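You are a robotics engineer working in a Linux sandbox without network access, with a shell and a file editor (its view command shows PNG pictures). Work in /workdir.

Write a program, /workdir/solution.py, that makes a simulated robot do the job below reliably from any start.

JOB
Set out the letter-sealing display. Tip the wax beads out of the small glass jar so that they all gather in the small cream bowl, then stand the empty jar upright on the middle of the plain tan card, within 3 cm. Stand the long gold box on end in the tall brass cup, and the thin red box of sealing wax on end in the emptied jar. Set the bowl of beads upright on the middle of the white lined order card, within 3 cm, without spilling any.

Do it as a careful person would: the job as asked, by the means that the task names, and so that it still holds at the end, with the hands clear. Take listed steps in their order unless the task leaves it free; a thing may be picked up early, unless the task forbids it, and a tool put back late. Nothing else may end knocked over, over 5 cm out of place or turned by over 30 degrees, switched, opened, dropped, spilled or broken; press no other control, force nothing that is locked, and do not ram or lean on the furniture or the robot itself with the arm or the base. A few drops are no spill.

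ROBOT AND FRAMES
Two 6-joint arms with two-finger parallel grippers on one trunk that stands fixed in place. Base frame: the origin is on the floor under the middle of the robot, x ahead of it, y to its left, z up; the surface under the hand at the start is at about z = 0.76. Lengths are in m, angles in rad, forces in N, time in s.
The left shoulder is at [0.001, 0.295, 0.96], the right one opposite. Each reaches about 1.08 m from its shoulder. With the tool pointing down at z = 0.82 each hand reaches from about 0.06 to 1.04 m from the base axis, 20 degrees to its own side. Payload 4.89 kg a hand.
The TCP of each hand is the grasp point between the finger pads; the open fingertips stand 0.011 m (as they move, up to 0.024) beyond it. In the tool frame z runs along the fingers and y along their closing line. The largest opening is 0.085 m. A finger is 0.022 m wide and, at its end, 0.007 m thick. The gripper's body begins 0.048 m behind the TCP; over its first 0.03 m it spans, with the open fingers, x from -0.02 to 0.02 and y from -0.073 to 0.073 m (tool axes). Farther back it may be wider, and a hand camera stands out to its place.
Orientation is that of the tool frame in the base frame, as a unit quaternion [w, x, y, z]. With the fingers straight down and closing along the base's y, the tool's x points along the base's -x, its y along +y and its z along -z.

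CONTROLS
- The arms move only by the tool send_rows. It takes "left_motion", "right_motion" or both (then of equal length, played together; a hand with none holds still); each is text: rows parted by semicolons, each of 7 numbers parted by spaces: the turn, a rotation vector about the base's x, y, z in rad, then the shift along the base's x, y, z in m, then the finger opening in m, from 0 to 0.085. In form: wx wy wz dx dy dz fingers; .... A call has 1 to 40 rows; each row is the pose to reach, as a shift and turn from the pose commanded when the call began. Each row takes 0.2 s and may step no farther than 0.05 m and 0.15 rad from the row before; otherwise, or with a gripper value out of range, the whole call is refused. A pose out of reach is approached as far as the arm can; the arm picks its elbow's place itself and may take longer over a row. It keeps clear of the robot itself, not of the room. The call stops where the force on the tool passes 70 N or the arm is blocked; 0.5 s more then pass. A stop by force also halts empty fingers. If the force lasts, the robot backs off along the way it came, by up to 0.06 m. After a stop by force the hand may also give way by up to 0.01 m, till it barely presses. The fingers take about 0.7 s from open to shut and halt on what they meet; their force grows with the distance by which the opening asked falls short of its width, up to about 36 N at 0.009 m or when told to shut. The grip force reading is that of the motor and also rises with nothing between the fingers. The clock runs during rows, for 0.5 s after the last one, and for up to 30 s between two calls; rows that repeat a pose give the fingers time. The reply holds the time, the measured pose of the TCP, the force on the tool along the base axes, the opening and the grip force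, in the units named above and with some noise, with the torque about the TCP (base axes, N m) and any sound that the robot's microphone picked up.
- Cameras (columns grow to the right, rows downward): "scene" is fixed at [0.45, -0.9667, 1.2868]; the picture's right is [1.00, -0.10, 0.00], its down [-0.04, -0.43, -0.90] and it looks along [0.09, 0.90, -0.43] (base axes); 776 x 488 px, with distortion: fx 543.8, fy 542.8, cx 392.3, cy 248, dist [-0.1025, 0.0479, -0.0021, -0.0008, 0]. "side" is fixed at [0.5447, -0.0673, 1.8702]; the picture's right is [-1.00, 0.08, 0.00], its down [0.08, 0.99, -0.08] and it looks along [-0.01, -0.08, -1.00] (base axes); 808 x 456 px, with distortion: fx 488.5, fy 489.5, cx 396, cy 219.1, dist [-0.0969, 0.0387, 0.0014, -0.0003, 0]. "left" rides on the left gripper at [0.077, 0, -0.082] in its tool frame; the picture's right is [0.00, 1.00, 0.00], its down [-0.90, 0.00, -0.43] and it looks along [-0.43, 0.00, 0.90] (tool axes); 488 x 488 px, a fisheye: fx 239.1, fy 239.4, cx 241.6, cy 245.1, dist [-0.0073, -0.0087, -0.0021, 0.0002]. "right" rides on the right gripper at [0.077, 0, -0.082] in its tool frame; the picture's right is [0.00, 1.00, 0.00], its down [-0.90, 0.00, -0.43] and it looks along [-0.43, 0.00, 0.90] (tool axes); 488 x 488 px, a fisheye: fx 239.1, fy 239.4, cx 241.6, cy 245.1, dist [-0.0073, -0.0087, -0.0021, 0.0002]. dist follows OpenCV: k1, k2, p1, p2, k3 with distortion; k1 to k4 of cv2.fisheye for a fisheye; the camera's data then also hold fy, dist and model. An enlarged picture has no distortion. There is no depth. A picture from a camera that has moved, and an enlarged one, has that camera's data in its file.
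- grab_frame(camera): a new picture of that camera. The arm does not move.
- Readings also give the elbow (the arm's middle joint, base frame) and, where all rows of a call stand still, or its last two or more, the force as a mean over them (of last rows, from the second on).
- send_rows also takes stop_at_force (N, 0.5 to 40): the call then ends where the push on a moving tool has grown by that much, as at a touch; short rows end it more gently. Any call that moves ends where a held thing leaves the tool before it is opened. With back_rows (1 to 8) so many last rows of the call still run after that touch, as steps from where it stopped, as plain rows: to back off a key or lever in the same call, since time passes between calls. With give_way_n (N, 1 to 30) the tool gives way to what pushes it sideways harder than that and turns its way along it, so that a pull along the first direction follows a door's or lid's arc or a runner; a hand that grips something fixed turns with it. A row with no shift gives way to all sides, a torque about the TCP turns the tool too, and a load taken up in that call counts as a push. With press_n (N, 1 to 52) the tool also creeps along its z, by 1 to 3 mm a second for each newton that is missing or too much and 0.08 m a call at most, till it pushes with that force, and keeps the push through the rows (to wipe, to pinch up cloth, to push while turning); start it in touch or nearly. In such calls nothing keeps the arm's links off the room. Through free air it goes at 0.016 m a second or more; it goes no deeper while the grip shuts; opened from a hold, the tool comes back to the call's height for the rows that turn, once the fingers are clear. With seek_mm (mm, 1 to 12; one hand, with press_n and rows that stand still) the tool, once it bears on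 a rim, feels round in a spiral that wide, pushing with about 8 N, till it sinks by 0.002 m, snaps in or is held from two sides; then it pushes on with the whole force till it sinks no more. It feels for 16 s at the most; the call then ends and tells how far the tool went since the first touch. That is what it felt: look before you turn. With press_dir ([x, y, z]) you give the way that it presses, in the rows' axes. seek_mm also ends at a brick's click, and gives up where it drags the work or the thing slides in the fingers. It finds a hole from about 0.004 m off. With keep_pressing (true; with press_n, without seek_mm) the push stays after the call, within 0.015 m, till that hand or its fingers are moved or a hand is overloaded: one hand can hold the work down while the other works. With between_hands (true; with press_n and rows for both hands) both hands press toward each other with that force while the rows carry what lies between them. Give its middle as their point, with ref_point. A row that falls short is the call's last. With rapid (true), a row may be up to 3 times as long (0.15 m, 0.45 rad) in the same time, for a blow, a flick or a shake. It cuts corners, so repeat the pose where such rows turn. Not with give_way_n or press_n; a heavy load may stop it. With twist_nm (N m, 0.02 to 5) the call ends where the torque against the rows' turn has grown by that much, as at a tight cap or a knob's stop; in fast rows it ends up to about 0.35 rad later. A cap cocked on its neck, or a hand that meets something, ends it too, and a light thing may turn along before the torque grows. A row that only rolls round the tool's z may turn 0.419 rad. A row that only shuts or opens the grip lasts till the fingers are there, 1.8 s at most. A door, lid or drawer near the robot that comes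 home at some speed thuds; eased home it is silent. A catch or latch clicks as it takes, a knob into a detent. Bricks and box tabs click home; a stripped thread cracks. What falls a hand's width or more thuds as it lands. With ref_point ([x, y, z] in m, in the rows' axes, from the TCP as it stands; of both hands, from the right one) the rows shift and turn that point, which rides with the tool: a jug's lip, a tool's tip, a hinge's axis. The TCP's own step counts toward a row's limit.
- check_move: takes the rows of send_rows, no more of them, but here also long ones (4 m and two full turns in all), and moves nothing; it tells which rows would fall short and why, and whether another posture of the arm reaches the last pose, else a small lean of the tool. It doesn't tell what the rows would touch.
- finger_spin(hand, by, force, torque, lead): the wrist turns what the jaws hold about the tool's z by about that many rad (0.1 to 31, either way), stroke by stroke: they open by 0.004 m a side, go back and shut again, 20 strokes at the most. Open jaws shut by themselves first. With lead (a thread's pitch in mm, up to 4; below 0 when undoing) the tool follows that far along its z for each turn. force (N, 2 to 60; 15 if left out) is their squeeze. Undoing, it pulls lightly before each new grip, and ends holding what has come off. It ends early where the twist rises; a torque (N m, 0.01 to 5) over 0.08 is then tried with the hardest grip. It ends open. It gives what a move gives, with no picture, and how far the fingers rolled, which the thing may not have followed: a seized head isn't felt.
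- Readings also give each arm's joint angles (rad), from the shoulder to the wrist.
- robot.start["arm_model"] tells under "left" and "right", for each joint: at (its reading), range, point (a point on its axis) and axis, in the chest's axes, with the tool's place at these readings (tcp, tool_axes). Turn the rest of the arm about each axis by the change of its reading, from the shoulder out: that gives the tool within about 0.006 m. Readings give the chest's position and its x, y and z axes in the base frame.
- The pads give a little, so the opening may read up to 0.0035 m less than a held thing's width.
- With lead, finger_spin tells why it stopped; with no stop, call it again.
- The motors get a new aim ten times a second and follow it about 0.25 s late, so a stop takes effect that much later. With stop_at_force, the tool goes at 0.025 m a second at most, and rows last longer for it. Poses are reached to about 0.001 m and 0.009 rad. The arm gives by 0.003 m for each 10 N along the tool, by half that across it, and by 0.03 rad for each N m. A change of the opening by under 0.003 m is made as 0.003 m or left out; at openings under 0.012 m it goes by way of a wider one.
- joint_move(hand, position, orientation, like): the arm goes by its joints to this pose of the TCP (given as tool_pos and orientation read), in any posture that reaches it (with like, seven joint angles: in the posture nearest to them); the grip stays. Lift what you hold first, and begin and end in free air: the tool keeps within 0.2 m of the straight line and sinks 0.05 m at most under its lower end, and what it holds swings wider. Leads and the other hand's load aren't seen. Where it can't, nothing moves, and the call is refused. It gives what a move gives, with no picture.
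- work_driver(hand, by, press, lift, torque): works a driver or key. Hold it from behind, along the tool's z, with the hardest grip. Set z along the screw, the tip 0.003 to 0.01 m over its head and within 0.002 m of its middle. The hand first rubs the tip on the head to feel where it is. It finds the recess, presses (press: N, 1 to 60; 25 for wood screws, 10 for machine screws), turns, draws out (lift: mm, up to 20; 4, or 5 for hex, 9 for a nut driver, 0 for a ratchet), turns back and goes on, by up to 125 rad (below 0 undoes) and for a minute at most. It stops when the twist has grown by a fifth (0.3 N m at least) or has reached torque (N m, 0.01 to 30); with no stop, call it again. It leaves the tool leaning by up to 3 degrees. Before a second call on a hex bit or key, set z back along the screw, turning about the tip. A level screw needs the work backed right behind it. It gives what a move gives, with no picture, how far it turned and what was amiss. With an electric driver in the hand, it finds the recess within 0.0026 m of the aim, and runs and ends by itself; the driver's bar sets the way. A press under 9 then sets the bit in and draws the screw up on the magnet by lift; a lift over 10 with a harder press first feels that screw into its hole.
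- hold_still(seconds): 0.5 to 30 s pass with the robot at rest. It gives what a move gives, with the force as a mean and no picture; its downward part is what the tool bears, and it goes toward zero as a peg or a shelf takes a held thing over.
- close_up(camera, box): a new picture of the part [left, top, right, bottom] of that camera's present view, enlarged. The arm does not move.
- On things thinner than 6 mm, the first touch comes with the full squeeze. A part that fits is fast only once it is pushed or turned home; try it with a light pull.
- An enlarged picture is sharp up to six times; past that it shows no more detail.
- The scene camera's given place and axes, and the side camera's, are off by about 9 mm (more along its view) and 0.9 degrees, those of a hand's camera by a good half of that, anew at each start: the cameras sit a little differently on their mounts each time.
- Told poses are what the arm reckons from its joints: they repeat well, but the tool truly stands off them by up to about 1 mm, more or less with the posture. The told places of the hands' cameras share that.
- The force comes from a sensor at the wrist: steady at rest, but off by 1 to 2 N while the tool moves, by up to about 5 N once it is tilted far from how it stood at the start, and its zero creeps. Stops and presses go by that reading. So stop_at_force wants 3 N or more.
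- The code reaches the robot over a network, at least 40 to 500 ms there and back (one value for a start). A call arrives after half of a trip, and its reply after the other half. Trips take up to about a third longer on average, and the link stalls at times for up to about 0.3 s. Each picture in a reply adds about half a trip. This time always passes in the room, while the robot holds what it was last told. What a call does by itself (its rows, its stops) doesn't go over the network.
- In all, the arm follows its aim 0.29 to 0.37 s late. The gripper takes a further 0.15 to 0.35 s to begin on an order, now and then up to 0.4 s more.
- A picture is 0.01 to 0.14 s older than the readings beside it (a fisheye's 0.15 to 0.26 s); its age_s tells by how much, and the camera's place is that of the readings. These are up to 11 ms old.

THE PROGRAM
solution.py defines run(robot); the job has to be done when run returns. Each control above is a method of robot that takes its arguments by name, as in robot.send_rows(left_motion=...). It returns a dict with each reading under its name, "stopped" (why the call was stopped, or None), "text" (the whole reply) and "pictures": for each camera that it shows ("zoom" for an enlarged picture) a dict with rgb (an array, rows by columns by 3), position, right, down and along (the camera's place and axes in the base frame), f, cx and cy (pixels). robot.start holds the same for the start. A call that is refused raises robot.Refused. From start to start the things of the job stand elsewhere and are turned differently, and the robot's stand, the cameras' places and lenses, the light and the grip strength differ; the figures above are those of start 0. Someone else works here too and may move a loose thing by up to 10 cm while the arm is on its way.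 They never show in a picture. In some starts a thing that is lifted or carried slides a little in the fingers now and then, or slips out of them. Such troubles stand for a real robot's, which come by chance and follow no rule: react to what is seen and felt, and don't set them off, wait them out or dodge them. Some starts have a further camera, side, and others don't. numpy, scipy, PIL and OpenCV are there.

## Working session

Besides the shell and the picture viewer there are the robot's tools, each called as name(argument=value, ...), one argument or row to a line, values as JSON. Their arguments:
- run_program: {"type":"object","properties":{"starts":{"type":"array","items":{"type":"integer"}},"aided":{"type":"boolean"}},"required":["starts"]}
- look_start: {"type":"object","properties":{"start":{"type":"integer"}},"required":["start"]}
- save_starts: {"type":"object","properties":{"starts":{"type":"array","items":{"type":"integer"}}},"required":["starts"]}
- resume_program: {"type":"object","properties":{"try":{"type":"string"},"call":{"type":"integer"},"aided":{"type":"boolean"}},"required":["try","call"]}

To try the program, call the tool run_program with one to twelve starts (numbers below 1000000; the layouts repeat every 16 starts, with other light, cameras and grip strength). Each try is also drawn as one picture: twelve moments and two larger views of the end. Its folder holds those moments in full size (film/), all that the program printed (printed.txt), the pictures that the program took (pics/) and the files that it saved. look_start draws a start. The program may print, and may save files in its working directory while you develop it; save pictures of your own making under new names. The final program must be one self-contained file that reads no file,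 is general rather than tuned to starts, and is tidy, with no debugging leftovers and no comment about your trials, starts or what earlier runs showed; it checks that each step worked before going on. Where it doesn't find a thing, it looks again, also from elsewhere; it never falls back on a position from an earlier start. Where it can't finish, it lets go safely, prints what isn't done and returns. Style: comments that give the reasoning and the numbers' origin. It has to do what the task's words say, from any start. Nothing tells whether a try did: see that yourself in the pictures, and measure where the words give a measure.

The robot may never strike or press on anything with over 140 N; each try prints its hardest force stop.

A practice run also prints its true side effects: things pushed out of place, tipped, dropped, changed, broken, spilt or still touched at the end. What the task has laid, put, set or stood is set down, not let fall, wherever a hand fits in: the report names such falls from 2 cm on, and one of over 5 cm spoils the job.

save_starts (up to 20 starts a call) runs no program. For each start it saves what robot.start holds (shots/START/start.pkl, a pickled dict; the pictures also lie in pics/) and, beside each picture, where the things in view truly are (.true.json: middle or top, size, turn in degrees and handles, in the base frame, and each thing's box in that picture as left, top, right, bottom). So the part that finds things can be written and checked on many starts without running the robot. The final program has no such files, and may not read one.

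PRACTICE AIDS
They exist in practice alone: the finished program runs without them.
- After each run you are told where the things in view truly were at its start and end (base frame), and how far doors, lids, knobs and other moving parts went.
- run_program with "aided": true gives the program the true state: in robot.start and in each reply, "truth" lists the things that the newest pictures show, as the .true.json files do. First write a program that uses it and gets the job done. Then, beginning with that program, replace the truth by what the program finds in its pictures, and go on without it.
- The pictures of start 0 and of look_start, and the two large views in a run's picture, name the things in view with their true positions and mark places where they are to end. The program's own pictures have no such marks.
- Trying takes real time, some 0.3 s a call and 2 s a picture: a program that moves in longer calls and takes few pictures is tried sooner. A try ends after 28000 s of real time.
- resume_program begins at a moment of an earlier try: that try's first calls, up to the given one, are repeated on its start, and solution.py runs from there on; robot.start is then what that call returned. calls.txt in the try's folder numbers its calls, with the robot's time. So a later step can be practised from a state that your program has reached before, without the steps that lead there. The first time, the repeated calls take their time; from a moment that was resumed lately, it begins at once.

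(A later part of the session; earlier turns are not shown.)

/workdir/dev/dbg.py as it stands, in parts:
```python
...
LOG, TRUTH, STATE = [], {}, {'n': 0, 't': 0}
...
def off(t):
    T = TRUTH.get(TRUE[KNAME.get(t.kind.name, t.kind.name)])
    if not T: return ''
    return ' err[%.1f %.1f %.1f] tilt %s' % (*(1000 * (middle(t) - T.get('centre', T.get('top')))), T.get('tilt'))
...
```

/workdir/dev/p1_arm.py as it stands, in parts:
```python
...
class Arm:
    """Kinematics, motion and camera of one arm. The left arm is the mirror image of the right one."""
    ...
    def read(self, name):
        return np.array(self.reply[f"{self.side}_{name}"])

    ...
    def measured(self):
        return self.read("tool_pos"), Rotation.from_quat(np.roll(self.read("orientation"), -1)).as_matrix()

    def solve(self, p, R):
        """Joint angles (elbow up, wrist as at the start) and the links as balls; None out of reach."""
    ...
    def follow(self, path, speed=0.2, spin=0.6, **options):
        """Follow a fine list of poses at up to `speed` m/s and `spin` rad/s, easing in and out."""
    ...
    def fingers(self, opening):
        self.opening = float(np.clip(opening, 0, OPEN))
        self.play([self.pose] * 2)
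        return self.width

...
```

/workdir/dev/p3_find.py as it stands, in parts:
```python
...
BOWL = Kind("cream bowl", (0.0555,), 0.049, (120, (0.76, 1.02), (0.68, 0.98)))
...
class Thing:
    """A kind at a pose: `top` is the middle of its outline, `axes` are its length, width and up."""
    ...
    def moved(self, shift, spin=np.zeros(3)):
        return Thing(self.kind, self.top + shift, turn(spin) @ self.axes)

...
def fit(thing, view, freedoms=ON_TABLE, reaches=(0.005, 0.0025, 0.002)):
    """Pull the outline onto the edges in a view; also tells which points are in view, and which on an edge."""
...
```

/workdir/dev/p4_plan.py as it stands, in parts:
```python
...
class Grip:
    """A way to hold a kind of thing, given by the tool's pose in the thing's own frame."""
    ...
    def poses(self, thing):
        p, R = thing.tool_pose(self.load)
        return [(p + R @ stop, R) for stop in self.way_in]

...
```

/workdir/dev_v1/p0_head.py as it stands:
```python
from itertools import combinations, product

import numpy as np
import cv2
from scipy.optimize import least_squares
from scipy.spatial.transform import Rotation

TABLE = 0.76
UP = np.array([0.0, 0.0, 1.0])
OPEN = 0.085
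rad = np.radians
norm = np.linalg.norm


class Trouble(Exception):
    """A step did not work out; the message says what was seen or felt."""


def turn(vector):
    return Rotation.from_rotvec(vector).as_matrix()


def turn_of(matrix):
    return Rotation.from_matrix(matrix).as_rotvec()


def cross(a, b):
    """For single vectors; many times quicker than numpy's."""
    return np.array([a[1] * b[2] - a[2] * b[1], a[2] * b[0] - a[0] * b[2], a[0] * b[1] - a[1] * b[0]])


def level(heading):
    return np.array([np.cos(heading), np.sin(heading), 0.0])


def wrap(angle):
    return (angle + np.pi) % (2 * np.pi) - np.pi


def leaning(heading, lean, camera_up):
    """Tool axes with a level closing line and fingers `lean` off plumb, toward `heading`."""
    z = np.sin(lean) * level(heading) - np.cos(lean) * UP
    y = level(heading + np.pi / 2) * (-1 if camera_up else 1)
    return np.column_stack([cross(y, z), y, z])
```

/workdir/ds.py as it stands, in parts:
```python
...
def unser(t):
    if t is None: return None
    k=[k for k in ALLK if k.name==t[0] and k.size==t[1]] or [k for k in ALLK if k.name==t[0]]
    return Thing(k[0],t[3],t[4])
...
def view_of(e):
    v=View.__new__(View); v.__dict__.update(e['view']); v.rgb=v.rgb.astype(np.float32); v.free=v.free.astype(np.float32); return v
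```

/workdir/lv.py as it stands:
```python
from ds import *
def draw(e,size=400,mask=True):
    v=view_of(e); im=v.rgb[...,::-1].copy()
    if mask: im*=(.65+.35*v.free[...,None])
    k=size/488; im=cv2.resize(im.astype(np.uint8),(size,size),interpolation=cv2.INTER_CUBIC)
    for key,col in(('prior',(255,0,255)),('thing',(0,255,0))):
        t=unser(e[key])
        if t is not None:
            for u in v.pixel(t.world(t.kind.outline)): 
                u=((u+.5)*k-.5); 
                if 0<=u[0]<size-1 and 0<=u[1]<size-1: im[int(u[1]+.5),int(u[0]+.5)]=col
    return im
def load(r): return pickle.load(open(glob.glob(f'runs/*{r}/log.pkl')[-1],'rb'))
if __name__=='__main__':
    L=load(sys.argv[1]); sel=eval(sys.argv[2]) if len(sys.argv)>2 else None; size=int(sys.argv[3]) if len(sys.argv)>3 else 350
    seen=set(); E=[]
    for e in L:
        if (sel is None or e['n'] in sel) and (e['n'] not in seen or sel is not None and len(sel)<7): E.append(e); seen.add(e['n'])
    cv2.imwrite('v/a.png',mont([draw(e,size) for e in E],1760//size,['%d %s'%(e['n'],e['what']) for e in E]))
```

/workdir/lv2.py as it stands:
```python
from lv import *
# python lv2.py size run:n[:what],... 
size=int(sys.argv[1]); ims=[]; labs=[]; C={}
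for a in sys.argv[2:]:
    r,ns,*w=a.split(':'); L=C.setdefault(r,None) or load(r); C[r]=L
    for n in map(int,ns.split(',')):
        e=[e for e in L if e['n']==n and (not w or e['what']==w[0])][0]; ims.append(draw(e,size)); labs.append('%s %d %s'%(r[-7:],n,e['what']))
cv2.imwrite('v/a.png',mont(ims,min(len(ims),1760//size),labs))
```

```bash
cd /workdir; for r in runs/013_* runs/014_*; do echo == $r; grep -n -A12 "grasp bowl" $r/log.txt | grep -E "grasp|width|held|TROUBLE|STOP|down|low|spot bowl" | head -14 | cut -c1-170; done
```

```text
== runs/013_start0
158:#274 t441 grasp bowl cost 0.25 right head -24 lean 13 open 0.022 [ 0.3867 -0.1902  0.8185]
159-#278 t451 spot bowl [ 0.3358 -0.1676  0.7845] err[-0.2 -0.6 0.5] tilt 0 s1.00
160-#281 t455 spot bowl [ 0.3358 -0.1677  0.7845] err[-0.2 -0.7 0.5] tilt 0 s1.00
161-#283 t460 width 0.0052 34.6
162-#285 t461 held cream bowl [ 0.3355 -0.168   0.7845] err[-0.5 -0.0 0.5] tilt 0/0 d0.0 turn 0.0
163-#288 t464 held cream bowl [ 0.3352 -0.1681  0.8066] err[0.2 -0.1 0.6] tilt 0/0 d0.0 turn 0.0
166-#291 t469 held cream bowl [ 0.4476 -0.1735  0.847 ] err[-0.4 0.5 0.0] tilt 0/0 d0.0 turn 0.0
168-#294 t473 held cream bowl [ 0.5513 -0.1814  0.8535] err[0.3 -0.4 0.5] tilt 0/0 d0.0 turn 0.0
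170-#297 t476 held cream bowl [ 0.6563 -0.1929  0.8491] err[0.3 0.1 0.1] tilt 0/0 d0.0 turn 0.0
== runs/013_start13
122:#239 t428 grasp bowl cost 0.22 right head -72 lean 13 open 0.022 [ 0.3966 -0.1363  0.8185]
123-#243 t437 spot bowl [ 0.3785 -0.0849  0.7845] err[-1.5 -0.9 0.5] tilt 0 s1.00
124-#246 t441 spot bowl [ 0.3783 -0.085   0.7845] err[-1.7 -1.0 0.5] tilt 0 s1.00
125-#248 t446 width 0.0048 27.9
126-#250 t447 held cream bowl [ 0.3796 -0.0853  0.7843] err[-0.4 -0.3 0.3] tilt 0/0 d0.0 turn 0.0
127-#253 t450 held cream bowl [ 0.3791 -0.0857  0.8064] err[-0.9 -0.7 0.4] tilt 0/0 d0.0 turn 0.0
130-#256 t455 held cream bowl [ 0.486  -0.1077  0.8469] err[-1.0 -0.7 -0.1] tilt 0/0 d0.0 turn 0.0
132-#259 t460 held cream bowl [ 0.5989 -0.1326  0.8458] err[-1.1 -0.6 -0.2] tilt 0/0 d0.0 turn 0.0
134-#262 t464 held cream bowl [ 0.6998 -0.1556  0.8076] err[-1.2 -0.6 -0.4] tilt 0/0 d0.0 turn 0.0
== runs/013_start6
98:#198 t346 grasp bowl cost 0.18 right head -72 lean 13 open 0.022 [0.3379 0.1025 0.8185]
99-#202 t353 spot bowl [0.3202 0.1549 0.7845] err[-0.8 -1.1 0.5] tilt 0 s1.00
100-#205 t357 spot bowl [0.32   0.1547 0.7845] err[-1.0 -1.3 0.5] tilt 0 s1.00
101-#207 t361 width 0.0038 28.3
102-#209 t362 held cream bowl [0.3199 0.1547 0.7839] err[0.9 -0.3 -1.1] tilt 1/0 d0.0 turn 0.0
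103-#212 t365 held cream bowl [0.3195 0.1541 0.8055] err[1.5 0.1 -0.5] tilt 0/0 d0.0 turn 0.0
106-#213 t368 STOP send_rows stopped in row 8 (right hand): the held thing left the tool; the commanded 
107-#213 t368 TROUBLE the right arm stopped: stopped in row 8 (right hand): the held thing left the tool; the commanded pose is now the measured one
109-#215 t369 width 0.0000 24.9 [0.4322 0.0433 0.8606]
111:#221 t379 grasp bowl cost 0.17 right head -72 lean 13 open 0.022 [0.4059 0.0441 0.8185]
112-#225 t384 spot bowl [0.3871 0.0963 0.7845] err[-0.9 -0.7 0.5] tilt 0 s1.00
113-#228 t388 spot bowl [0.3872 0.0962 0.7845] err[-0.8 -0.8 0.5] tilt 0 s1.00
114-#230 t392 width 0.0038 27.6
115-#232 t393 held cream bowl [0.3876 0.0959 0.7835] err[1.6 -0.1 -0.5] tilt 0/0 d0.0 turn 0.0
== runs/013_start8
123:#237 t386 grasp bowl cost 0.20 right head -60 lean 13 open 0.022 [0.3476 0.0035 0.8185]
124-#241 t391 spot bowl [0.32   0.0505 0.7845] err[-1.0 -0.5 0.5] tilt 0 s1.00
125-#244 t395 spot bowl [0.3199 0.0504 0.7845] err[-1.1 -0.6 0.5] tilt 0 s1.00
126-#246 t399 width 0.0051 26.8
127-#248 t400 held cream bowl [0.3208 0.0501 0.7844] err[-0.2 0.1 0.4] tilt 0/0 d0.0 turn 0.0
128-#251 t403 held cream bowl [0.3199 0.0502 0.8063] err[-0.1 0.2 -0.7] tilt 1/0 d0.0 turn 0.0
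131-#254 t407 held cream bowl [ 0.4257 -0.0041  0.827 ] err[-0.3 -0.1 -0.0] tilt 0/0 d0.0 turn 0.0
133-#257 t411 held cream bowl [ 0.5266 -0.0576  0.8396] err[0.6 -0.6 -0.4] tilt 1/0 d0.0 turn 0.0
135-#260 t415 held cream bowl [ 0.6188 -0.1091  0.8425] err[-0.2 -0.1 0.5] tilt 0/0 d0.0 turn 0.0
== runs/014_start11
86:#183 t339 grasp bowl cost 0.20 right head -48 lean 13 open 0.022 [ 0.381  -0.0723  0.8185]
87-#187 t346 spot bowl [ 0.3429 -0.0317  0.7845] err[-1.1 -0.7 0.5] tilt 0 s1.00
88-#190 t350 spot bowl [ 0.3431 -0.0311  0.7845] err[-0.9 -0.1 0.5] tilt 0 s1.00
89-#192 t354 width 0.0028 39.5
90-#194 t355 held cream bowl [ 0.3431 -0.0318  0.7841] err[0.1 0.2 -0.9] tilt 1/0 d0.0 turn 0.0
91-#197 t358 held cream bowl [ 0.3429 -0.0319  0.8057] err[-0.1 0.1 -1.3] tilt 0/0 d0.0 turn 0.0
94-#200 t362 held cream bowl [ 0.4306 -0.0734  0.8261] err[-0.4 0.6 -0.9] tilt 0/1 d0.0 turn 0.0
96-#203 t366 held cream bowl [ 0.5196 -0.1156  0.8268] err[-0.4 0.4 -0.2] tilt 1/0 d0.0 turn 0.0
98-#206 t369 held cream bowl [ 0.6089 -0.16    0.8267] err[-0.1 0.0 -0.3] tilt 1/0 d0.0 turn 0.0
== runs/014_start12
97:#203 t390 grasp bowl cost 0.22 right head -36 lean 13 open 0.022 [ 0.3356 -0.0773  0.8185]
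98-#207 t396 spot bowl [ 0.2905 -0.0458  0.7845] err[-0.5 -1.8 0.5] tilt 0 s1.00
99-#210 t400 spot bowl [ 0.2904 -0.0458  0.7845] err[-0.6 -1.8 0.5] tilt 0 s1.00
100-#212 t405 width 0.0053 41.2
101-#214 t406 held cream bowl [ 0.2901 -0.046   0.7843] err[0.1 -1.0 0.3] tilt 0/0 d0.0 turn 0.0
102-#217 t409 held cream bowl [ 0.2899 -0.0459  0.8062] err[-0.1 0.1 0.2] tilt 0/0 d0.0 turn 0.0
105-#220 t414 held cream bowl [ 0.4025 -0.0742  0.8264] err[0.5 -0.2 0.4] tilt 0/1 d0.0 turn 0.0
107-#223 t418 held cream bowl [ 0.5005 -0.0987  0.8268] err[-0.5 -0.7 -0.2] tilt 0/0 d0.0 turn 0.0
109-#226 t421 held cream bowl [ 0.5999 -0.1259  0.8264] err[-0.1 -0.9 0.4] tilt 0/0 d0.0 turn 0.0
== runs/014_start14
85:#185 t371 grasp bowl cost 0.22 right head -60 lean 13 open 0.022 [ 0.3686 -0.0488  0.8185]
86-#189 t379 spot bowl [ 0.3403 -0.0018  0.7845] err[-0.7 0.2 0.5] tilt 0 s1.00
87-#192 t383 spot bowl [ 0.34   -0.0017  0.7845] err[-1.0 0.3 0.5] tilt 0 s1.00
88-#194 t387 width 0.0031 33.7
89-#196 t389 held cream bowl [ 0.3398 -0.0021  0.7843] err[0.8 0.9 -0.7] tilt 0/0 d0.0 turn 0.0
90-#199 t392 held cream bowl [ 0.3398 -0.0024  0.8067] err[0.8 -0.4 3.7] tilt 1/0 d0.0 turn 0.0
93-#202 t397 held cream bowl [ 0.4541 -0.0285  0.8269] err[0.1 -0.5 6.9] tilt 2/0 d0.0 turn 0.0
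95-#205 t401 held cream bowl [ 0.552  -0.052   0.8272] err[0.0 -0.0 7.2] tilt 2/0 d0.0 turn 0.0
97-#208 t405 held cream bowl [ 0.6508 -0.0776  0.8263] err[-0.2 -0.6 7.3] tilt 2/0 d0.0 turn 0.0
== runs/014_start15
92:#188 t356 grasp bowl cost 0.20 right head -60 lean 13 open 0.022 [ 0.3205 -0.0074  0.8185]
93-#193 t368 spot bowl [0.2928 0.0398 0.7845] err[-1.2 -1.2 0.5] tilt 0 s1.00
94-#196 t372 spot bowl [0.2928 0.0397 0.7845] err[-1.2 -1.3 0.5] tilt 0 s1.00
95-#198 t376 width 0.0036 30.7
96-#200 t378 held cream bowl [0.2929 0.0392 0.7839] err[0.9 0.2 -0.1] tilt 0/0 d0.0 turn 0.0
97-#203 t381 held cream bowl [0.2925 0.0398 0.8061] err[-0.5 0.8 18.1] tilt 7/0 d0.0 turn 0.0
100-#204 t384 STOP send_rows stopped in row 7 (right hand): the held thing left the tool; the commanded 
101-#204 t384 TROUBLE the right arm stopped: stopped in row 7 (right hand): the held thing left the tool; the commanded pose is now the measured one
103-#206 t385 width 0.0000 27.4 [ 0.3953 -0.0397  0.8569]
106:#215 t400 grasp bowl cost 0.20 right head -72 lean 13 open 0.022 [ 0.352  -0.0295  0.8185]
107-#219 t406 spot bowl [0.3339 0.023  0.7845] err[-1.1 -1.0 0.5] tilt 0 s1.00
108-#222 t410 spot bowl [0.3335 0.0228 0.7845] err[-1.5 -1.2 0.5] tilt 0 s1.00
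109-#224 t414 width 0.0053 33.4
110-#226 t415 held cream bowl [0.334  0.023  0.7849] err[0.0 -1.0 -0.1] tilt 0/0 d0.0 turn 0.0
== runs/014_start5
96:#205 t375 grasp bowl cost 0.18 right head -72 lean 13 open 0.022 [0.3631 0.0383 0.8185]
97-#210 t387 spot bowl [0.3451 0.0898 0.7845] err[-0.9 -1.2 0.5] tilt 0 s1.00
98-#213 t391 spot bowl [0.3451 0.0899 0.7845] err[-0.9 -1.1 0.5] tilt 0 s1.00
99-#215 t395 width 0.0053 34.1
100-#217 t396 held cream bowl [0.3458 0.0896 0.7839] err[-0.2 -1.4 -0.1] tilt 0/0 d0.0 turn 0.0
101-#220 t400 held cream bowl [0.3458 0.0894 0.8061] err[-0.2 -1.6 -0.9] tilt 0/0 d0.0 turn 0.0
104-#223 t404 held cream bowl [0.474  0.0397 0.8269] err[0.0 -1.3 -1.1] tilt 0/0 d0.0 turn 0.0
106-#226 t408 held cream bowl [ 0.5864 -0.0068  0.827 ] err[-0.6 -0.8 -1.0] tilt 0/0 d0.0 turn 0.0
108-#229 t412 held cream bowl [ 0.6986 -0.0549  0.8076] err[-1.4 -0.9 -0.4] tilt 1/0 d0.0 turn 0.0
== runs/014_start9
90:#197 t363 grasp bowl cost 0.20 right head -36 lean 13 open 0.022 [ 0.4662 -0.0528  0.8185]
91-#201 t369 spot bowl [ 0.4208 -0.0202  0.7845] err[-0.2 -0.2 0.5] tilt 0 s1.00
92-#204 t373 spot bowl [ 0.4207 -0.0202  0.7845] err[-0.3 -0.2 0.5] tilt 0 s1.00
93-#206 t377 width 0.0051 43.3
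94-#208 t378 held cream bowl [ 0.4214 -0.0197  0.7836] err[0.4 1.3 -0.4] tilt 0/1 d0.0 turn 0.0
95-#211 t381 held cream bowl [ 0.4208 -0.0192  0.8057] err[0.8 0.8 -1.3] tilt 0/0 d0.0 turn 0.0
98-#214 t386 held cream bowl [ 0.5386 -0.065   0.8268] err[0.6 1.0 -0.2] tilt 0/0 d0.0 turn 0.0
100-#217 t389 held cream bowl [ 0.6432 -0.1078  0.8268] err[1.2 0.2 -1.2] tilt 1/1 d0.0 turn 0.0
102-#220 t393 held cream bowl [ 0.7499 -0.1544  0.807 ] err[0.9 0.6 -1.0] tilt 0/0 d0.0 turn 0.0
```

```bash
cd /workdir; cat dev/base0.py dev/e3.py; sed -n 180,196p runs/014_start14/calls.txt | cut -c1-200; ls runs/014_start14
```

```text
import numpy as np, cv2, pickle, time
from scipy.spatial.transform import Rotation as Rot

def rotvec(v): return Rot.from_rotvec(v).as_matrix()
def logrot(R): return Rot.from_matrix(R).as_rotvec()
def quat2R(q): return Rot.from_quat([q[1],q[2],q[3],q[0]]).as_matrix()
def Rz(a): return rotvec([0,0,a])
def Ry(a): return rotvec([0,a,0])
def Rx(a): return rotvec([a,0,0])
DOWN=np.diag([-1.,1,-1])
def tool(head,tilt,roll=0):
    """leans by tilt toward heading; roll 0: camera underneath/behind"""
    return Rz(head)@Ry(-tilt)@DOWN@Rz(roll)
D=np.radians
class Bot:
    def __init__(s,robot):
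        s.r=robot; s.last=robot.start; s.w={h:min(.085,robot.start[h+'_width']) for h in('left','right')}
        s.n=0
    def pose(s,h): return np.array(s.last[h+'_tool_pos']),quat2R(s.last[h+'_orientation'])
    def go(s,h,p=None,R=None,w=None,step=.045,turn=.13,**kw):
        p0,R0=s.pose(h)
        p=p0 if p is None else np.array(p,float); R=R0 if R is None else R
        if w is not None: s.w[h]=w
        rv=logrot(R@R0.T); d=p-p0
        n=int(max(1,np.ceil(np.linalg.norm(d)/step),np.ceil(np.linalg.norm(rv)/turn)))
        if n>40:
            s.go(h,p0+d/2,rotvec(rv/2)@R0,step=step,turn=turn,**kw); return s.go(h,p,R,step=step,turn=turn,**kw)
        rows=';'.join(' '.join('%.5f'%x for x in [*(rv*k/n),*(d*k/n),s.w[h]]) for k in range(1,n+1))
        s.last=s.r.send_rows(**{h+'_motion':rows},**kw)
        p1,R1=s.pose(h)
        print(h,'go',np.round(p,3),'err %.4f %.3f'%(np.linalg.norm(p1-p),np.linalg.norm(logrot(R1@R.T))),s.last['stopped'],s.last[h+'_joint angles'],'t',s.last['time'],list(s.last['pictures']))
        return s.last
    def snap(s,cam,name,box=None):
        r=s.r.grab_frame(camera=cam) if box is None else s.r.close_up(camera=cam,box=box)
        pic=r['pictures'][cam if box is None else 'zoom']
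        pickle.dump({'pic':pic,'read':{k:v for k,v in r.items() if k!='pictures'},'last':{k:v for k,v in s.last.items() if k!='pictures'}},open(name+'.pkl','wb'))
        return r
import pickle
CAM=np.array([.077,0,-.082])
SURVEY=[((.36,-.25,1.14),0,0,False),((.42,-.04,1.12),20,0,False),((.60,-.20,1.12),0,8,False),((.60,-.06,1.12),-70,20,True),((.84,-.08,1.10),-10,32,True),
        ((.86,-.22,1.10),45,32,True),((.76,-.14,1.12),70,25,True),((.52,-.16,1.12),110,25,True)]
def run(robot):
    arms={s:Arm(robot,s) for s in('left','right')}
    park=lambda a:(np.array([.36,-.52,1.15])*a.mirror,leaning(0,0,False))
    arms['left'].swing(*park(arms['left']))
    out={'left':[],'right':[],'truth':{}}
    for side in('right','left'):
        a=arms[side]; m=a.mirror[1]
        for i,(c,h,l,up) in enumerate(SURVEY):
            R=leaning(rad(h)*m,rad(l),up); p=np.array(c)*a.mirror-R@CAM
            st=a.swing(p,R,speed=.22,spin=.7)
            if st: print(side,i,st)
            r=robot.grab_frame(camera=side); out[side].append(r['pictures'][side])
            for t in r.get('truth',[]): out['truth'][t['name']]=t
        a.swing(*park(a),speed=.22,spin=.7)
    out['start']={k:v for k,v in robot.start.items()}
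    pickle.dump(out,open('survey.pkl','wb'))
180 359.6 s grab_frame
181 361.9 s send_rows
182 365.9 s send_rows
183 369.6 s send_rows
184 370.8 s hold_still
185 371.0 s grab_frame
186 376.4 s send_rows
187 377.6 s send_rows
188 378.8 s hold_still
189 379.0 s grab_frame
190 381.5 s send_rows
191 382.7 s hold_still
192 382.9 s grab_frame
193 385.6 s send_rows
194 387.4 s send_rows
195 388.6 s hold_still
196 388.8 s grab_frame
calls.txt
film
film.png
log.pkl
log.txt
pics
printed.txt
solution.py
```

```bash
cd /workdir; ls shots | head -30; cat > dev/e4.py <<'EOF'

import pickle
class Fake:
    def __init__(s, robot, start): s.r = robot; s.start = start; s.Refused = robot.Refused
    def __getattr__(s, k): return getattr(s.r, k)
def run(robot):
    st = pickle.load(open('/workdir/shots/14/start.pkl', 'rb'))
    arm = Arm(Fake(robot, st), 'right')
    arm.reply = robot.hold_still(seconds=0.5); arm.p, arm.R = arm.measured(); arm.opening = 0.022
    def truth():
        arm.reply = robot.hold_still(seconds=0.5)
        return [t for t in robot.grab_frame(camera='right')['truth'] if t['name'] == 'small bowl'][0]
    c = np.array([0.341, -0.002, 0.784])
    first = True
    for over, head in [(0.0095, h) for h in (-60, -64, -68, -72, -76, -80)] + [(0.002, h) for h in (-60, -64, -68, -72, -76)] + [(-0.004, h) for h in (-60, -66, -72)]:
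        lean = {0.0095: 13, 0.002: 17, -0.004: 21}[over]
        slope = turn(rad(lean) * level(np.pi / 2))
        r = {0.0095: 0.0555, 0.002: 0.0545, -0.004: 0.0535}[over]
        g = Grip(BOWL, (r, 0, over), slope @ leaning(np.pi / 2, 0, False), 0.005, 0.022, [(0.01, 0, 0.09), (0.006, 0, 0.035), (0, 0, 0)])
        g2 = Grip(BOWL, (r, 0, over), slope @ leaning(-np.pi / 2, 0, False), 0.005, 0.022, [(0.01, 0, 0.09), (0.006, 0, 0.035), (0, 0, 0)])
        b = Thing(BOWL, [c[0], c[1], 0.809], turn(rad(head) * UP))
        g = min((g, g2), key=lambda g: arm.solve(*g.poses(b)[0]) is None or norm(turn_of(g.poses(b)[0][1] @ leaning(0, 0, False).T)))
        P = g.poses(b)
        if first:
            arm.follow([(arm.p + 0.03 * UP, arm.R), P[0]]); first = False
        arm.follow([P[1]], speed=0.06)
        t0 = truth()
        s = arm.follow([P[2]], speed=0.02, stop_at_force=4)
        w = arm.fingers(0); f = arm.read('grip_force')
        t1 = truth(); w1 = arm.width
        arm.follow([(P[2][0] + 0.022 * UP, P[2][1])], speed=0.05)
        t2 = truth(); w2 = arm.width
        arm.follow([P[2]], speed=0.02, stop_at_force=4)
        arm.fingers(0.022)
        arm.follow([P[1]], speed=0.06)
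        t3 = truth()
        g_ = lambda t: np.array(t.get('centre', t.get('top')))
        print(over, head, s, 'w %.4f %.4f %.4f f %s' % (w, w1, w2, f), 'turn', t0.get('turn'), g_(t0), g_(t1), g_(t2), t1.get('tilt'), t2.get('tilt'))
        c = g_(t3)
EOF
cat dev/p0_head.py dev/p2_view.py dev/p3_find.py dev/p1_arm.py dev/p4_plan.py dev/e4.py > solution.py; python -c "
import pickle;print([t for t in __import__('json').load(open('shots/14/pics/000_side.true.json' if __import__('os').path.exists('shots/14/pics/000_side.true.json') else __import__('glob').glob('shots/14/pics/*right.true.json')[0]))][:3])"; sed -n 84,90p runs/014_start14/log.txt
```

```text
0
1
10
11
12
13
14
15
2
3
4
5
6
7
8
9
['time_s', 'things']
#185 t371 end red box NONE s0.88
#185 t371 grasp bowl cost 0.22 right head -60 lean 13 open 0.022 [ 0.3686 -0.0488  0.8185]
#189 t379 spot bowl [ 0.3403 -0.0018  0.7845] err[-0.7 0.2 0.5] tilt 0 s1.00
#192 t383 spot bowl [ 0.34   -0.0017  0.7845] err[-1.0 0.3 0.5] tilt 0 s1.00
#194 t387 width 0.0031 33.7
#196 t389 held cream bowl [ 0.3398 -0.0021  0.7843] err[0.8 0.9 -0.7] tilt 0/0 d0.0 turn 0.0
#199 t392 held cream bowl [ 0.3398 -0.0024  0.8067] err[0.8 -0.4 3.7] tilt 1/0 d0.0 turn 0.0
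```

resume_program(
  try="014_start14",
  call=185,
  aided=true,
)

```text
start 14: the program ran to its end; ended at 652 s after 212 calls; force stops 0; side effects: none; picture: runs/015_start14/film.png
truly, at the start (base frame, m): wax bead jar middle [0.468, -0.075, 0.802], turned 6.0 degrees; small bowl middle [0.341, -0.002, 0.784], turned -25.0 degrees; kraft card middle [0.55, 0.13, 0.76], turned -93.0 degrees; gold sticker box middle [0.859, 0.02, 0.775], turned -179.0 degrees; brass cup top [0.951, -0.032, 0.764], turned 179.0 degrees; sealing wax box middle [0.862, 0.222, 0.783], turned -90.0 degrees; bead jar top [0.468, -0.075, 0.764], turned 6.0 degrees; order card middle [0.75, -0.105, 0.76], turned -88.0 degrees; backing card middle [0.59, -0.26, 0.761], turned -92.0 degrees; ink pad middle [0.59, -0.13, 0.768], turned -90.0 degrees; sticker pack middle [0.546, 0.345, 0.817], turned -90.0 degrees; sticker pack middle [0.574, 0.35, 0.819], turned -90.0 degrees; sticker pack middle [0.588, 0.355, 0.821], turned -90.0 degrees; sticker pack middle [0.632, 0.332, 0.825], turned -90.0 degrees; sticker pack middle [0.616, 0.348, 0.817], turned -90.0 degrees; sticker pack middle [0.602, 0.363, 0.817], turned -90.0 degrees
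truly, at the end (base frame, m): wax bead jar middle [0.55, 0.128, 0.803], turned 97.0 degrees; small bowl middle [0.339, 0.005, 0.784], turned -30.0 degrees; kraft card middle [0.55, 0.13, 0.76], turned -93.0 degrees; gold sticker box middle [0.957, -0.039, 0.814], turned 41.0 degrees; brass cup top [0.95, -0.032, 0.764], turned 179.0 degrees; sealing wax box middle [0.549, 0.127, 0.819], turned -162.0 degrees; bead jar top [0.55, 0.128, 0.765], turned 97.0 degrees; order card middle [0.75, -0.105, 0.76], turned -88.0 degrees; ink pad middle [0.59, -0.13, 0.768], turned -90.0 degrees; backing card middle [0.59, -0.26, 0.761], turned -92.0 degrees; greeting card box middle [0.748, 0.052, 0.793], turned -90.0 degrees; greeting card box middle [0.749, 0.052, 0.771], turned -90.0 degrees; sticker pack middle [0.546, 0.345, 0.817], turned -90.0 degrees; sticker pack middle [0.574, 0.35, 0.819], turned -90.0 degrees; sticker pack middle [0.588, 0.355, 0.821], turned -90.0 degrees; wrapping cloth middle [0.389, -0.481, 0.76], its own corners [[0.233, -0.322, 0.761], [0.231, -0.625, 0.761], [0.535, -0.633, 0.761], [0.537, -0.331, 0.761]], 100% lying open
truly, parts that move: postal scale tare button slides from 0 (shut) to 2 (open) mm: -0 at the start, -0 to -0 on the way, -0 at the end; stamp frame slides from 0 (shut) to 14 (open) mm: -0 at the start, -0 to -0 on the way, -0 at the end
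0.0095 -60 None w 0.0039 0.0039 0.0027 f 34.4 turn None [ 0.341 -0.002  0.784] [ 0.341 -0.002  0.784] [ 0.341 -0.002  0.805] 0 1
0.0095 -64 None w 0.0043 0.0043 0.0043 f 34.0 turn None [ 0.341 -0.002  0.784] [ 0.342 -0.002  0.785] [ 0.342 -0.002  0.806] 0 0
0.0095 -68 None w 0.0051 0.0051 0.0047 f 34.8 turn None [ 0.341 -0.002  0.784] [ 0.342 -0.002  0.784] [ 0.341 -0.002  0.806] 0 1
0.0095 -72 None w 0.0051 0.0051 0.0051 f 35.3 turn None [ 0.341 -0.002  0.784] [ 0.342 -0.002  0.784] [ 0.341 -0.003  0.806] 0 0
0.0095 -76 None w 0.0051 0.0051 0.0051 f 35.4 turn None [ 0.341 -0.002  0.784] [ 0.341 -0.003  0.785] [ 0.341 -0.003  0.807] 1 0
0.0095 -80 None w 0.0051 0.0047 0.0051 f 35.2 turn None [ 0.341 -0.003  0.784] [ 0.341 -0.004  0.785] [ 0.341 -0.004  0.807] 1 0
0.002 -60 None w 0.0031 0.0031 0.0031 f 32.7 turn None [ 0.341 -0.004  0.784] [ 0.34  -0.004  0.787] [ 0.34  -0.004  0.81 ] 4 4
0.002 -64 None w 0.0043 0.0043 0.0043 f 33.7 turn None [ 0.339 -0.003  0.784] [ 0.339 -0.002  0.787] [ 0.339 -0.002  0.81 ] 4 5
0.002 -68 None w 0.0047 0.0047 0.0047 f 34.1 turn None [ 0.34  -0.002  0.784] [ 0.34  -0.002  0.788] [ 0.34  -0.002  0.811] 4 4
0.002 -72 None w 0.0051 0.0051 0.0051 f 35.3 turn None [ 0.341 -0.001  0.784] [ 0.341 -0.001  0.787] [ 0.34  -0.001  0.81 ] 4 4
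0.002 -76 None w 0.0051 0.0051 0.0051 f 35.1 turn None [0.34  0.001 0.784] [0.34  0.002 0.787] [0.34  0.002 0.811] 4 5
-0.004 -60 None w 0.0051 0.0051 0.0051 f 34.5 turn None [0.34  0.002 0.784] [0.339 0.002 0.791] [0.339 0.002 0.814] 8 8
-0.004 -66 None w 0.0031 0.0031 0.0031 f 32.4 turn None [0.339 0.002 0.784] [0.338 0.003 0.791] [0.338 0.003 0.813] 8 9
-0.004 -72 None w 0.0043 0.0043 0.0043 f 34.6 turn None [0.339 0.004 0.784] [0.338 0.005 0.791] [0.339 0.005 0.814] 8 8
```

```bash
cd /workdir; python lv2.py 440 014_start14:192 014_start15:196 014_start11:190 014_start12:210 014_start5:213 014_start9:204 013_start0:281 013_start6:205
```

```text
(no output)
```

View /workdir/v/a.png

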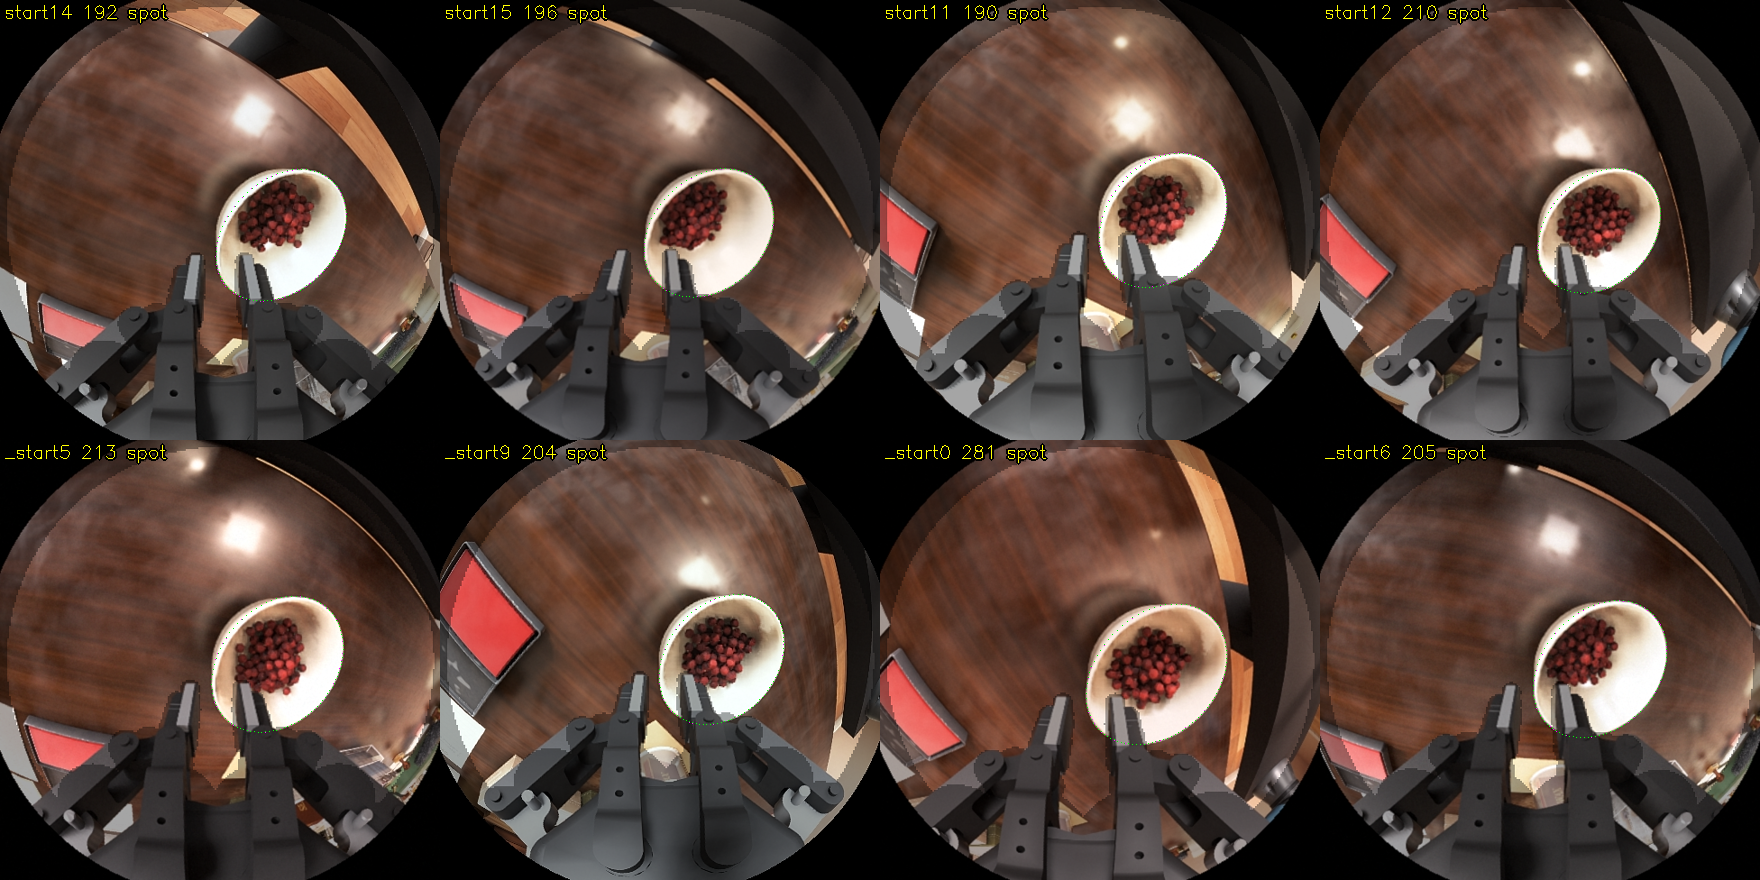

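```bash
cd /workdir; python - <<'EOF'
s=open('dev/e4.py').read()
a=s.index("    for over, head in"); b=s.index("        g = Grip(")
s=s[:a]+"""    for over, head in [(0.001, h) for h in (-60, -66, -72, -78, -84)] + [(-0.004, h) for h in (-60, -66, -72, -78, -84)] + [(-0.009, h) for h in (-60, -66, -72, -78)]:
        lean = 13
        slope = turn(rad(lean) * level(np.pi / 2))
        r = 0.0555 + (over - 0.0095) * np.tan(rad(13))
"""+s[b:]
s=s.replace("(0.006, 0, 0.035)","(0.009, 0, 0.04)")
open('dev/e4.py','w').write(s)
EOF
cat dev/p0_head.py dev/p2_view.py dev/p3_find.py dev/p1_arm.py dev/p4_plan.py dev/e4.py > solution.py
```

```text
(no output)
```

resume_program(
  try="014_start14",
  call=185,
  aided=true,
)

```text
start 14: the program ran to its end; ended at 661 s after 212 calls; force stops 0; side effects: none; picture: runs/016_start14/film.png
truly, at the start (base frame, m): wax bead jar middle [0.468, -0.075, 0.802], turned 6.0 degrees; small bowl middle [0.341, -0.002, 0.784], turned -25.0 degrees; kraft card middle [0.55, 0.13, 0.76], turned -93.0 degrees; gold sticker box middle [0.859, 0.02, 0.775], turned -179.0 degrees; brass cup top [0.951, -0.032, 0.764], turned 179.0 degrees; sealing wax box middle [0.862, 0.222, 0.783], turned -90.0 degrees; bead jar top [0.468, -0.075, 0.764], turned 6.0 degrees; order card middle [0.75, -0.105, 0.76], turned -88.0 degrees; backing card middle [0.59, -0.26, 0.761], turned -92.0 degrees; ink pad middle [0.59, -0.13, 0.768], turned -90.0 degrees; sticker pack middle [0.546, 0.345, 0.817], turned -90.0 degrees; sticker pack middle [0.574, 0.35, 0.819], turned -90.0 degrees; sticker pack middle [0.588, 0.355, 0.821], turned -90.0 degrees; sticker pack middle [0.632, 0.332, 0.825], turned -90.0 degrees;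 sticker pack middle [0.616, 0.348, 0.817], turned -90.0 degrees; sticker pack middle [0.602, 0.363, 0.817], turned -90.0 degrees
truly, at the end (base frame, m): wax bead jar middle [0.55, 0.128, 0.803], turned 97.0 degrees; small bowl middle [0.343, -0.018, 0.784], turned -22.0 degrees; kraft card middle [0.55, 0.13, 0.76], turned -93.0 degrees; gold sticker box middle [0.957, -0.039, 0.814], turned 41.0 degrees; brass cup top [0.95, -0.032, 0.764], turned 179.0 degrees; sealing wax box middle [0.549, 0.127, 0.819], turned -162.0 degrees; bead jar top [0.55, 0.128, 0.765], turned 97.0 degrees; order card middle [0.75, -0.105, 0.76], turned -88.0 degrees; ink pad middle [0.59, -0.13, 0.768], turned -90.0 degrees; backing card middle [0.59, -0.26, 0.761], turned -92.0 degrees; wrapping cloth middle [0.389, -0.481, 0.76], its own corners [[0.233, -0.322, 0.761], [0.231, -0.625, 0.761], [0.535, -0.633, 0.761], [0.537, -0.331, 0.761]], 100% lying open; greeting card box middle [0.748, 0.052, 0.793], turned -90.0 degrees; greeting card box middle [0.749, 0.052, 0.771], turned -90.0 degrees; sticker pack middle [0.546, 0.345, 0.817], turned -90.0 degrees; sticker pack middle [0.574, 0.35, 0.819], turned -90.0 degrees; sticker pack middle [0.588, 0.355, 0.821], turned -90.0 degrees
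0.001 -60 None w 0.0043 0.0043 0.0043 f 34.2 turn None [ 0.341 -0.002  0.784] [ 0.341 -0.003  0.785] [ 0.34  -0.003  0.807] 0 0
0.001 -66 None w 0.0039 0.0039 0.0039 f 33.0 turn None [ 0.341 -0.002  0.784] [ 0.342 -0.003  0.784] [ 0.342 -0.003  0.807] 0 0
0.001 -72 None w 0.0051 0.0051 0.0051 f 34.8 turn None [ 0.342 -0.003  0.784] [ 0.342 -0.004  0.785] [ 0.342 -0.004  0.807] 0 0
0.001 -78 None w 0.0051 0.0051 0.0051 f 34.9 turn None [ 0.342 -0.004  0.784] [ 0.342 -0.005  0.784] [ 0.342 -0.005  0.807] 0 0
0.001 -84 None w 0.0051 0.0051 0.0051 f 35.7 turn None [ 0.342 -0.005  0.784] [ 0.342 -0.006  0.785] [ 0.342 -0.006  0.807] 1 0
-0.004 -60 None w 0.0047 0.0047 0.0047 f 34.2 turn None [ 0.342 -0.006  0.784] [ 0.342 -0.007  0.785] [ 0.342 -0.007  0.807] 0 1
-0.004 -66 None w 0.0035 0.0035 0.0035 f 33.1 turn None [ 0.341 -0.007  0.784] [ 0.341 -0.008  0.784] [ 0.341 -0.008  0.806] 0 0
-0.004 -72 None w 0.0051 0.0051 0.0051 f 34.6 turn None [ 0.341 -0.008  0.784] [ 0.341 -0.009  0.784] [ 0.341 -0.009  0.807] 0 0
-0.004 -78 None w 0.0051 0.0051 0.0051 f 35.1 turn None [ 0.34  -0.009  0.784] [ 0.34  -0.01   0.785] [ 0.34  -0.01   0.807] 1 1
-0.004 -84 None w 0.0043 0.0043 0.0043 f 34.6 turn None [ 0.34  -0.01   0.784] [ 0.34  -0.011  0.785] [ 0.34  -0.011  0.807] 0 0
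-0.009 -60 None w 0.0059 0.0059 0.0055 f 36.1 turn None [ 0.34  -0.011  0.784] [ 0.341 -0.012  0.784] [ 0.34  -0.012  0.803] 0 3
-0.009 -66 None w 0.0059 0.0059 0.0059 f 36.2 turn None [ 0.341 -0.013  0.784] [ 0.341 -0.014  0.784] [ 0.342 -0.014  0.803] 0 3
-0.009 -72 None w 0.0074 0.0074 0.0070 f 37.1 turn None [ 0.342 -0.014  0.784] [ 0.342 -0.015  0.784] [ 0.342 -0.015  0.804] 0 3
-0.009 -78 None w 0.0066 0.0066 0.0062 f 36.9 turn None [ 0.342 -0.016  0.784] [ 0.343 -0.017  0.784] [ 0.342 -0.017  0.803] 0 3
```

```bash
cd /workdir; cat > t24.py <<'EOF'
from lv import *
def settled2(vessel, view):
    x, y, z = view.tool_axes.T
    freedoms = np.array([(*0.004 * x, 0, 0, 0), (*0.004 * z, 0, 0, 0), (0, 0, 0, *0.04 * y)]+EXTRA(vessel,view))
    arm, fits = vessel.top - view.tool_at, []
    for drop, angle in product((0, 0.007, 0.014, 0.021), ANG):
        fitted, seen, hit = fit(vessel.moved(turn(angle * y) @ arm - arm - drop * UP, angle * y), view, freedoms)
        change = norm(fitted.top - vessel.top) + 0.1 * norm(fitted.axes[:, 2] - vessel.axes[:, 2])
        fits.append((hit.sum() - 500 * change, hit.sum() > max(30, 0.6 * seen.sum()), fitted, hit.sum(), seen.sum()))
    return max(fits, key=lambda found: found[0])
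ANG=[0]
def tip(vessel,view):
    w=0.04*view.tool_axes[:,0]; return [(*cross(w,vessel.top-view.tool_at),*w)]
for r in ['013_start0','013_start6','013_start8','014_start11','014_start14','014_start15','014_start9']:
    for e in load(r):
        if e['what']=='held' and e['thing'][0]=='cream bowl':
            v=view_of(e); t=unser(e['thing']); TRUTH.update(e['truth']); out=[]
            for EXTRA in (lambda a,b:[], tip):
                _,sure,f,h,s=settled2(t,v); out.append('%s %d/%d %s t%.0f'%(sure,h,s,off(f)[:-7],np.degrees(np.arccos(f.axes[2,2]))))
            print(r[4:],e['n'],off(t),'|',' | '.join(out))
EOF
OMP_NUM_THREADS=1 python t24.py
```

```text
start0 285  err[-0.5 -0.0 0.5] tilt 0 | True 50/63  err[-0.7 -0.8 0.9] t0 | True 59/61  err[-0.1 -0.8 1.7] t1
start0 288  err[0.2 -0.1 0.6] tilt 0 | True 59/62  err[0.4 -0.1 1.3] t1 | True 58/61  err[0.7 -0.6 1.8] t1
start0 291  err[-0.4 0.5 0.0] tilt 0 | True 57/61  err[-0.2 0.5 0.7] t1 | True 58/61  err[-0.1 -0.0 1.2] t1
start0 294  err[0.3 -0.4 0.5] tilt 0 | True 55/62  err[0.5 -0.4 1.0] t1 | True 55/61  err[0.6 -1.1 1.7] t1
start0 297  err[0.3 0.1 0.1] tilt 0 | True 53/62  err[0.5 0.0 0.5] t1 | True 55/61  err[0.4 -0.6 1.0] t1
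start0 300  err[-0.4 0.4 0.5] tilt 0 | True 59/62  err[0.2 0.4 0.8] t1 | True 56/60  err[-0.0 -0.1 1.3] t1
start6 209  err[0.9 -0.3 -1.1] tilt 1 | True 54/61  err[0.6 -0.7 0.2] t2 | True 55/61  err[0.5 -1.0 0.4] t2
start6 212  err[1.5 0.1 -0.5] tilt 0 | True 55/61  err[1.2 -0.2 0.6] t2 | True 55/61  err[1.1 -0.5 0.9] t2
start6 232  err[1.6 -0.1 -0.5] tilt 0 | True 46/61  err[0.1 -0.9 0.4] t1 | True 54/61  err[0.9 -0.9 0.9] t2
start6 235  err[1.2 -0.2 -0.9] tilt 1 | True 48/62  err[-0.6 -0.9 -0.2] t0 | True 52/63  err[-1.5 0.2 -3.3] t3
start6 238  err[1.6 -0.3 -0.9] tilt 0 | True 46/61  err[-0.1 -0.6 -0.2] t0 | True 54/61  err[1.2 -0.7 0.2] t2
start6 241  err[1.5 -1.2 -0.9] tilt 0 | True 45/61  err[1.2 -1.4 -0.1] t1 | True 46/61  err[0.9 -1.9 0.5] t2
start6 244  err[0.7 -1.6 -0.6] tilt 0 | True 55/61  err[0.1 -1.6 0.2] t2 | True 56/61  err[-0.3 -2.0 0.7] t2
start8 248  err[-0.2 0.1 0.4] tilt 0 | True 49/62  err[-1.0 -0.7 1.9] t0 | True 51/62  err[-1.2 -0.3 1.3] t0
start8 251  err[-0.1 0.2 -0.7] tilt 1 | True 50/62  err[-0.9 -0.7 0.7] t0 | True 50/62  err[-1.0 -0.4 0.4] t0
start8 254  err[-0.3 -0.1 -0.0] tilt 0 | True 48/62  err[-1.3 -0.7 1.3] t0 | True 46/60  err[-1.3 -0.4 1.1] t0
start8 257  err[0.6 -0.6 -0.4] tilt 1 | True 56/60  err[1.2 -0.9 1.0] t1 | True 56/60  err[1.1 -1.1 1.2] t1
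start8 260  err[-0.2 -0.1 0.5] tilt 0 | True 43/60  err[-0.6 -0.3 1.5] t0 | True 49/60  err[0.3 -0.7 2.0] t1
start8 263  err[-0.5 -0.6 -0.1] tilt 0 | True 55/60  err[-0.4 -1.0 1.3] t1 | True 56/60  err[-0.6 -1.2 1.6] t1
start11 194  err[0.1 0.2 -0.9] tilt 1 | True 45/61  err[-0.1 -0.6 0.7] t0 | True 46/61  err[-0.2 -0.4 0.5] t0
start11 197  err[-0.1 0.1 -1.3] tilt 0 | True 46/61  err[-0.3 -0.7 0.4] t0 | True 45/61  err[-0.5 -0.5 0.1] t0
start11 200  err[-0.4 0.6 -0.9] tilt 0 | True 46/61  err[-0.8 -0.1 0.8] t0 | True 46/61  err[-0.9 0.2 0.5] t0
start11 203  err[-0.4 0.4 -0.2] tilt 1 | True 47/61  err[-0.9 -0.3 1.4] t0 | True 47/61  err[-1.0 -0.0 1.1] t0
start11 206  err[-0.1 0.0 -0.3] tilt 1 | True 46/61  err[-0.7 -0.5 1.4] t0 | True 46/60  err[-0.7 -0.2 1.0] t0
start11 209  err[0.4 0.2 -0.5] tilt 1 | True 54/60  err[1.0 -0.1 1.4] t1 | True 55/60  err[1.0 -0.2 1.5] t1
start14 196  err[0.8 0.9 -0.7] tilt 0 | True 57/61  err[0.3 0.2 0.7] t1 | True 56/61  err[0.2 -0.2 1.1] t1
start14 199  err[0.8 -0.4 3.7] tilt 1 | True 58/62  err[0.4 0.1 1.2] t1 | True 59/61  err[0.5 -1.4 2.4] t2
start14 202  err[0.1 -0.5 6.9] tilt 2 | True 57/62  err[0.1 -0.8 1.1] t1 | True 60/62  err[-0.4 -1.8 3.0] t3
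start14 205  err[0.0 -0.0 7.2] tilt 2 | True 56/62  err[0.4 -0.2 1.2] t1 | True 55/62  err[0.3 -0.5 1.5] t1
start14 208  err[-0.2 -0.6 7.3] tilt 2 | True 49/62  err[-0.1 -0.7 1.1] t1 | True 46/62  err[-0.3 -1.2 1.6] t1
start14 211  err[-0.4 0.1 7.3] tilt 2 | True 57/62  err[-0.5 -0.0 0.9] t1 | True 55/62  err[-0.7 -0.5 1.4] t1
start15 200  err[0.9 0.2 -0.1] tilt 0 | True 57/64  err[0.2 -0.5 0.9] t2 | True 57/64  err[0.1 -0.8 1.2] t2
start15 203  err[-0.5 0.8 18.1] tilt 7 | True 69/69  err[-1.9 0.4 -4.5] t1 | True 69/69  err[-1.7 -0.5 -3.6] t1
start15 226  err[0.0 -1.0 -0.1] tilt 0 | True 51/64  err[-0.9 -1.2 -0.6] t0 | True 62/65  err[-1.4 -0.4 -3.0] t3
start15 229  err[-0.5 -0.2 0.8] tilt 0 | True 50/64  err[-1.4 -0.4 0.2] t0 | True 61/65  err[-1.9 0.4 -1.9] t3
start15 232  err[-0.6 -0.6 0.8] tilt 0 | True 48/64  err[-1.4 -0.5 0.2] t0 | True 63/65  err[-1.8 0.3 -2.2] t3
start15 235  err[-0.7 -1.2 0.5] tilt 0 | True 49/63  err[-0.4 -1.1 -0.0] t2 | True 53/65  err[-1.7 -0.2 -2.5] t2
start15 238  err[-0.3 -0.7 0.2] tilt 0 | True 59/63  err[0.1 -0.7 -0.0] t1 | True 58/63  err[-0.4 -1.3 0.7] t2
start9 208  err[0.4 1.3 -0.4] tilt 0 | True 50/61  err[0.0 -0.0 1.8] t0 | True 46/61  err[-0.2 0.3 1.4] t0
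start9 211  err[0.8 0.8 -1.3] tilt 0 | True 45/60  err[0.4 -0.5 0.9] t0 | True 47/60  err[0.2 -0.2 0.6] t0
start9 214  err[0.6 1.0 -0.2] tilt 0 | True 43/61  err[-0.1 -0.1 1.8] t0 | True 55/60  err[-0.0 0.1 1.8] t0
start9 217  err[1.2 0.2 -1.2] tilt 1 | True 46/61  err[0.1 -0.7 0.7] t1 | True 46/61  err[0.0 -0.2 0.2] t1
start9 220  err[0.9 0.6 -1.0] tilt 0 | True 56/60  err[0.8 0.1 1.1] t1 | True 56/60  err[0.8 0.1 1.1] t1
```

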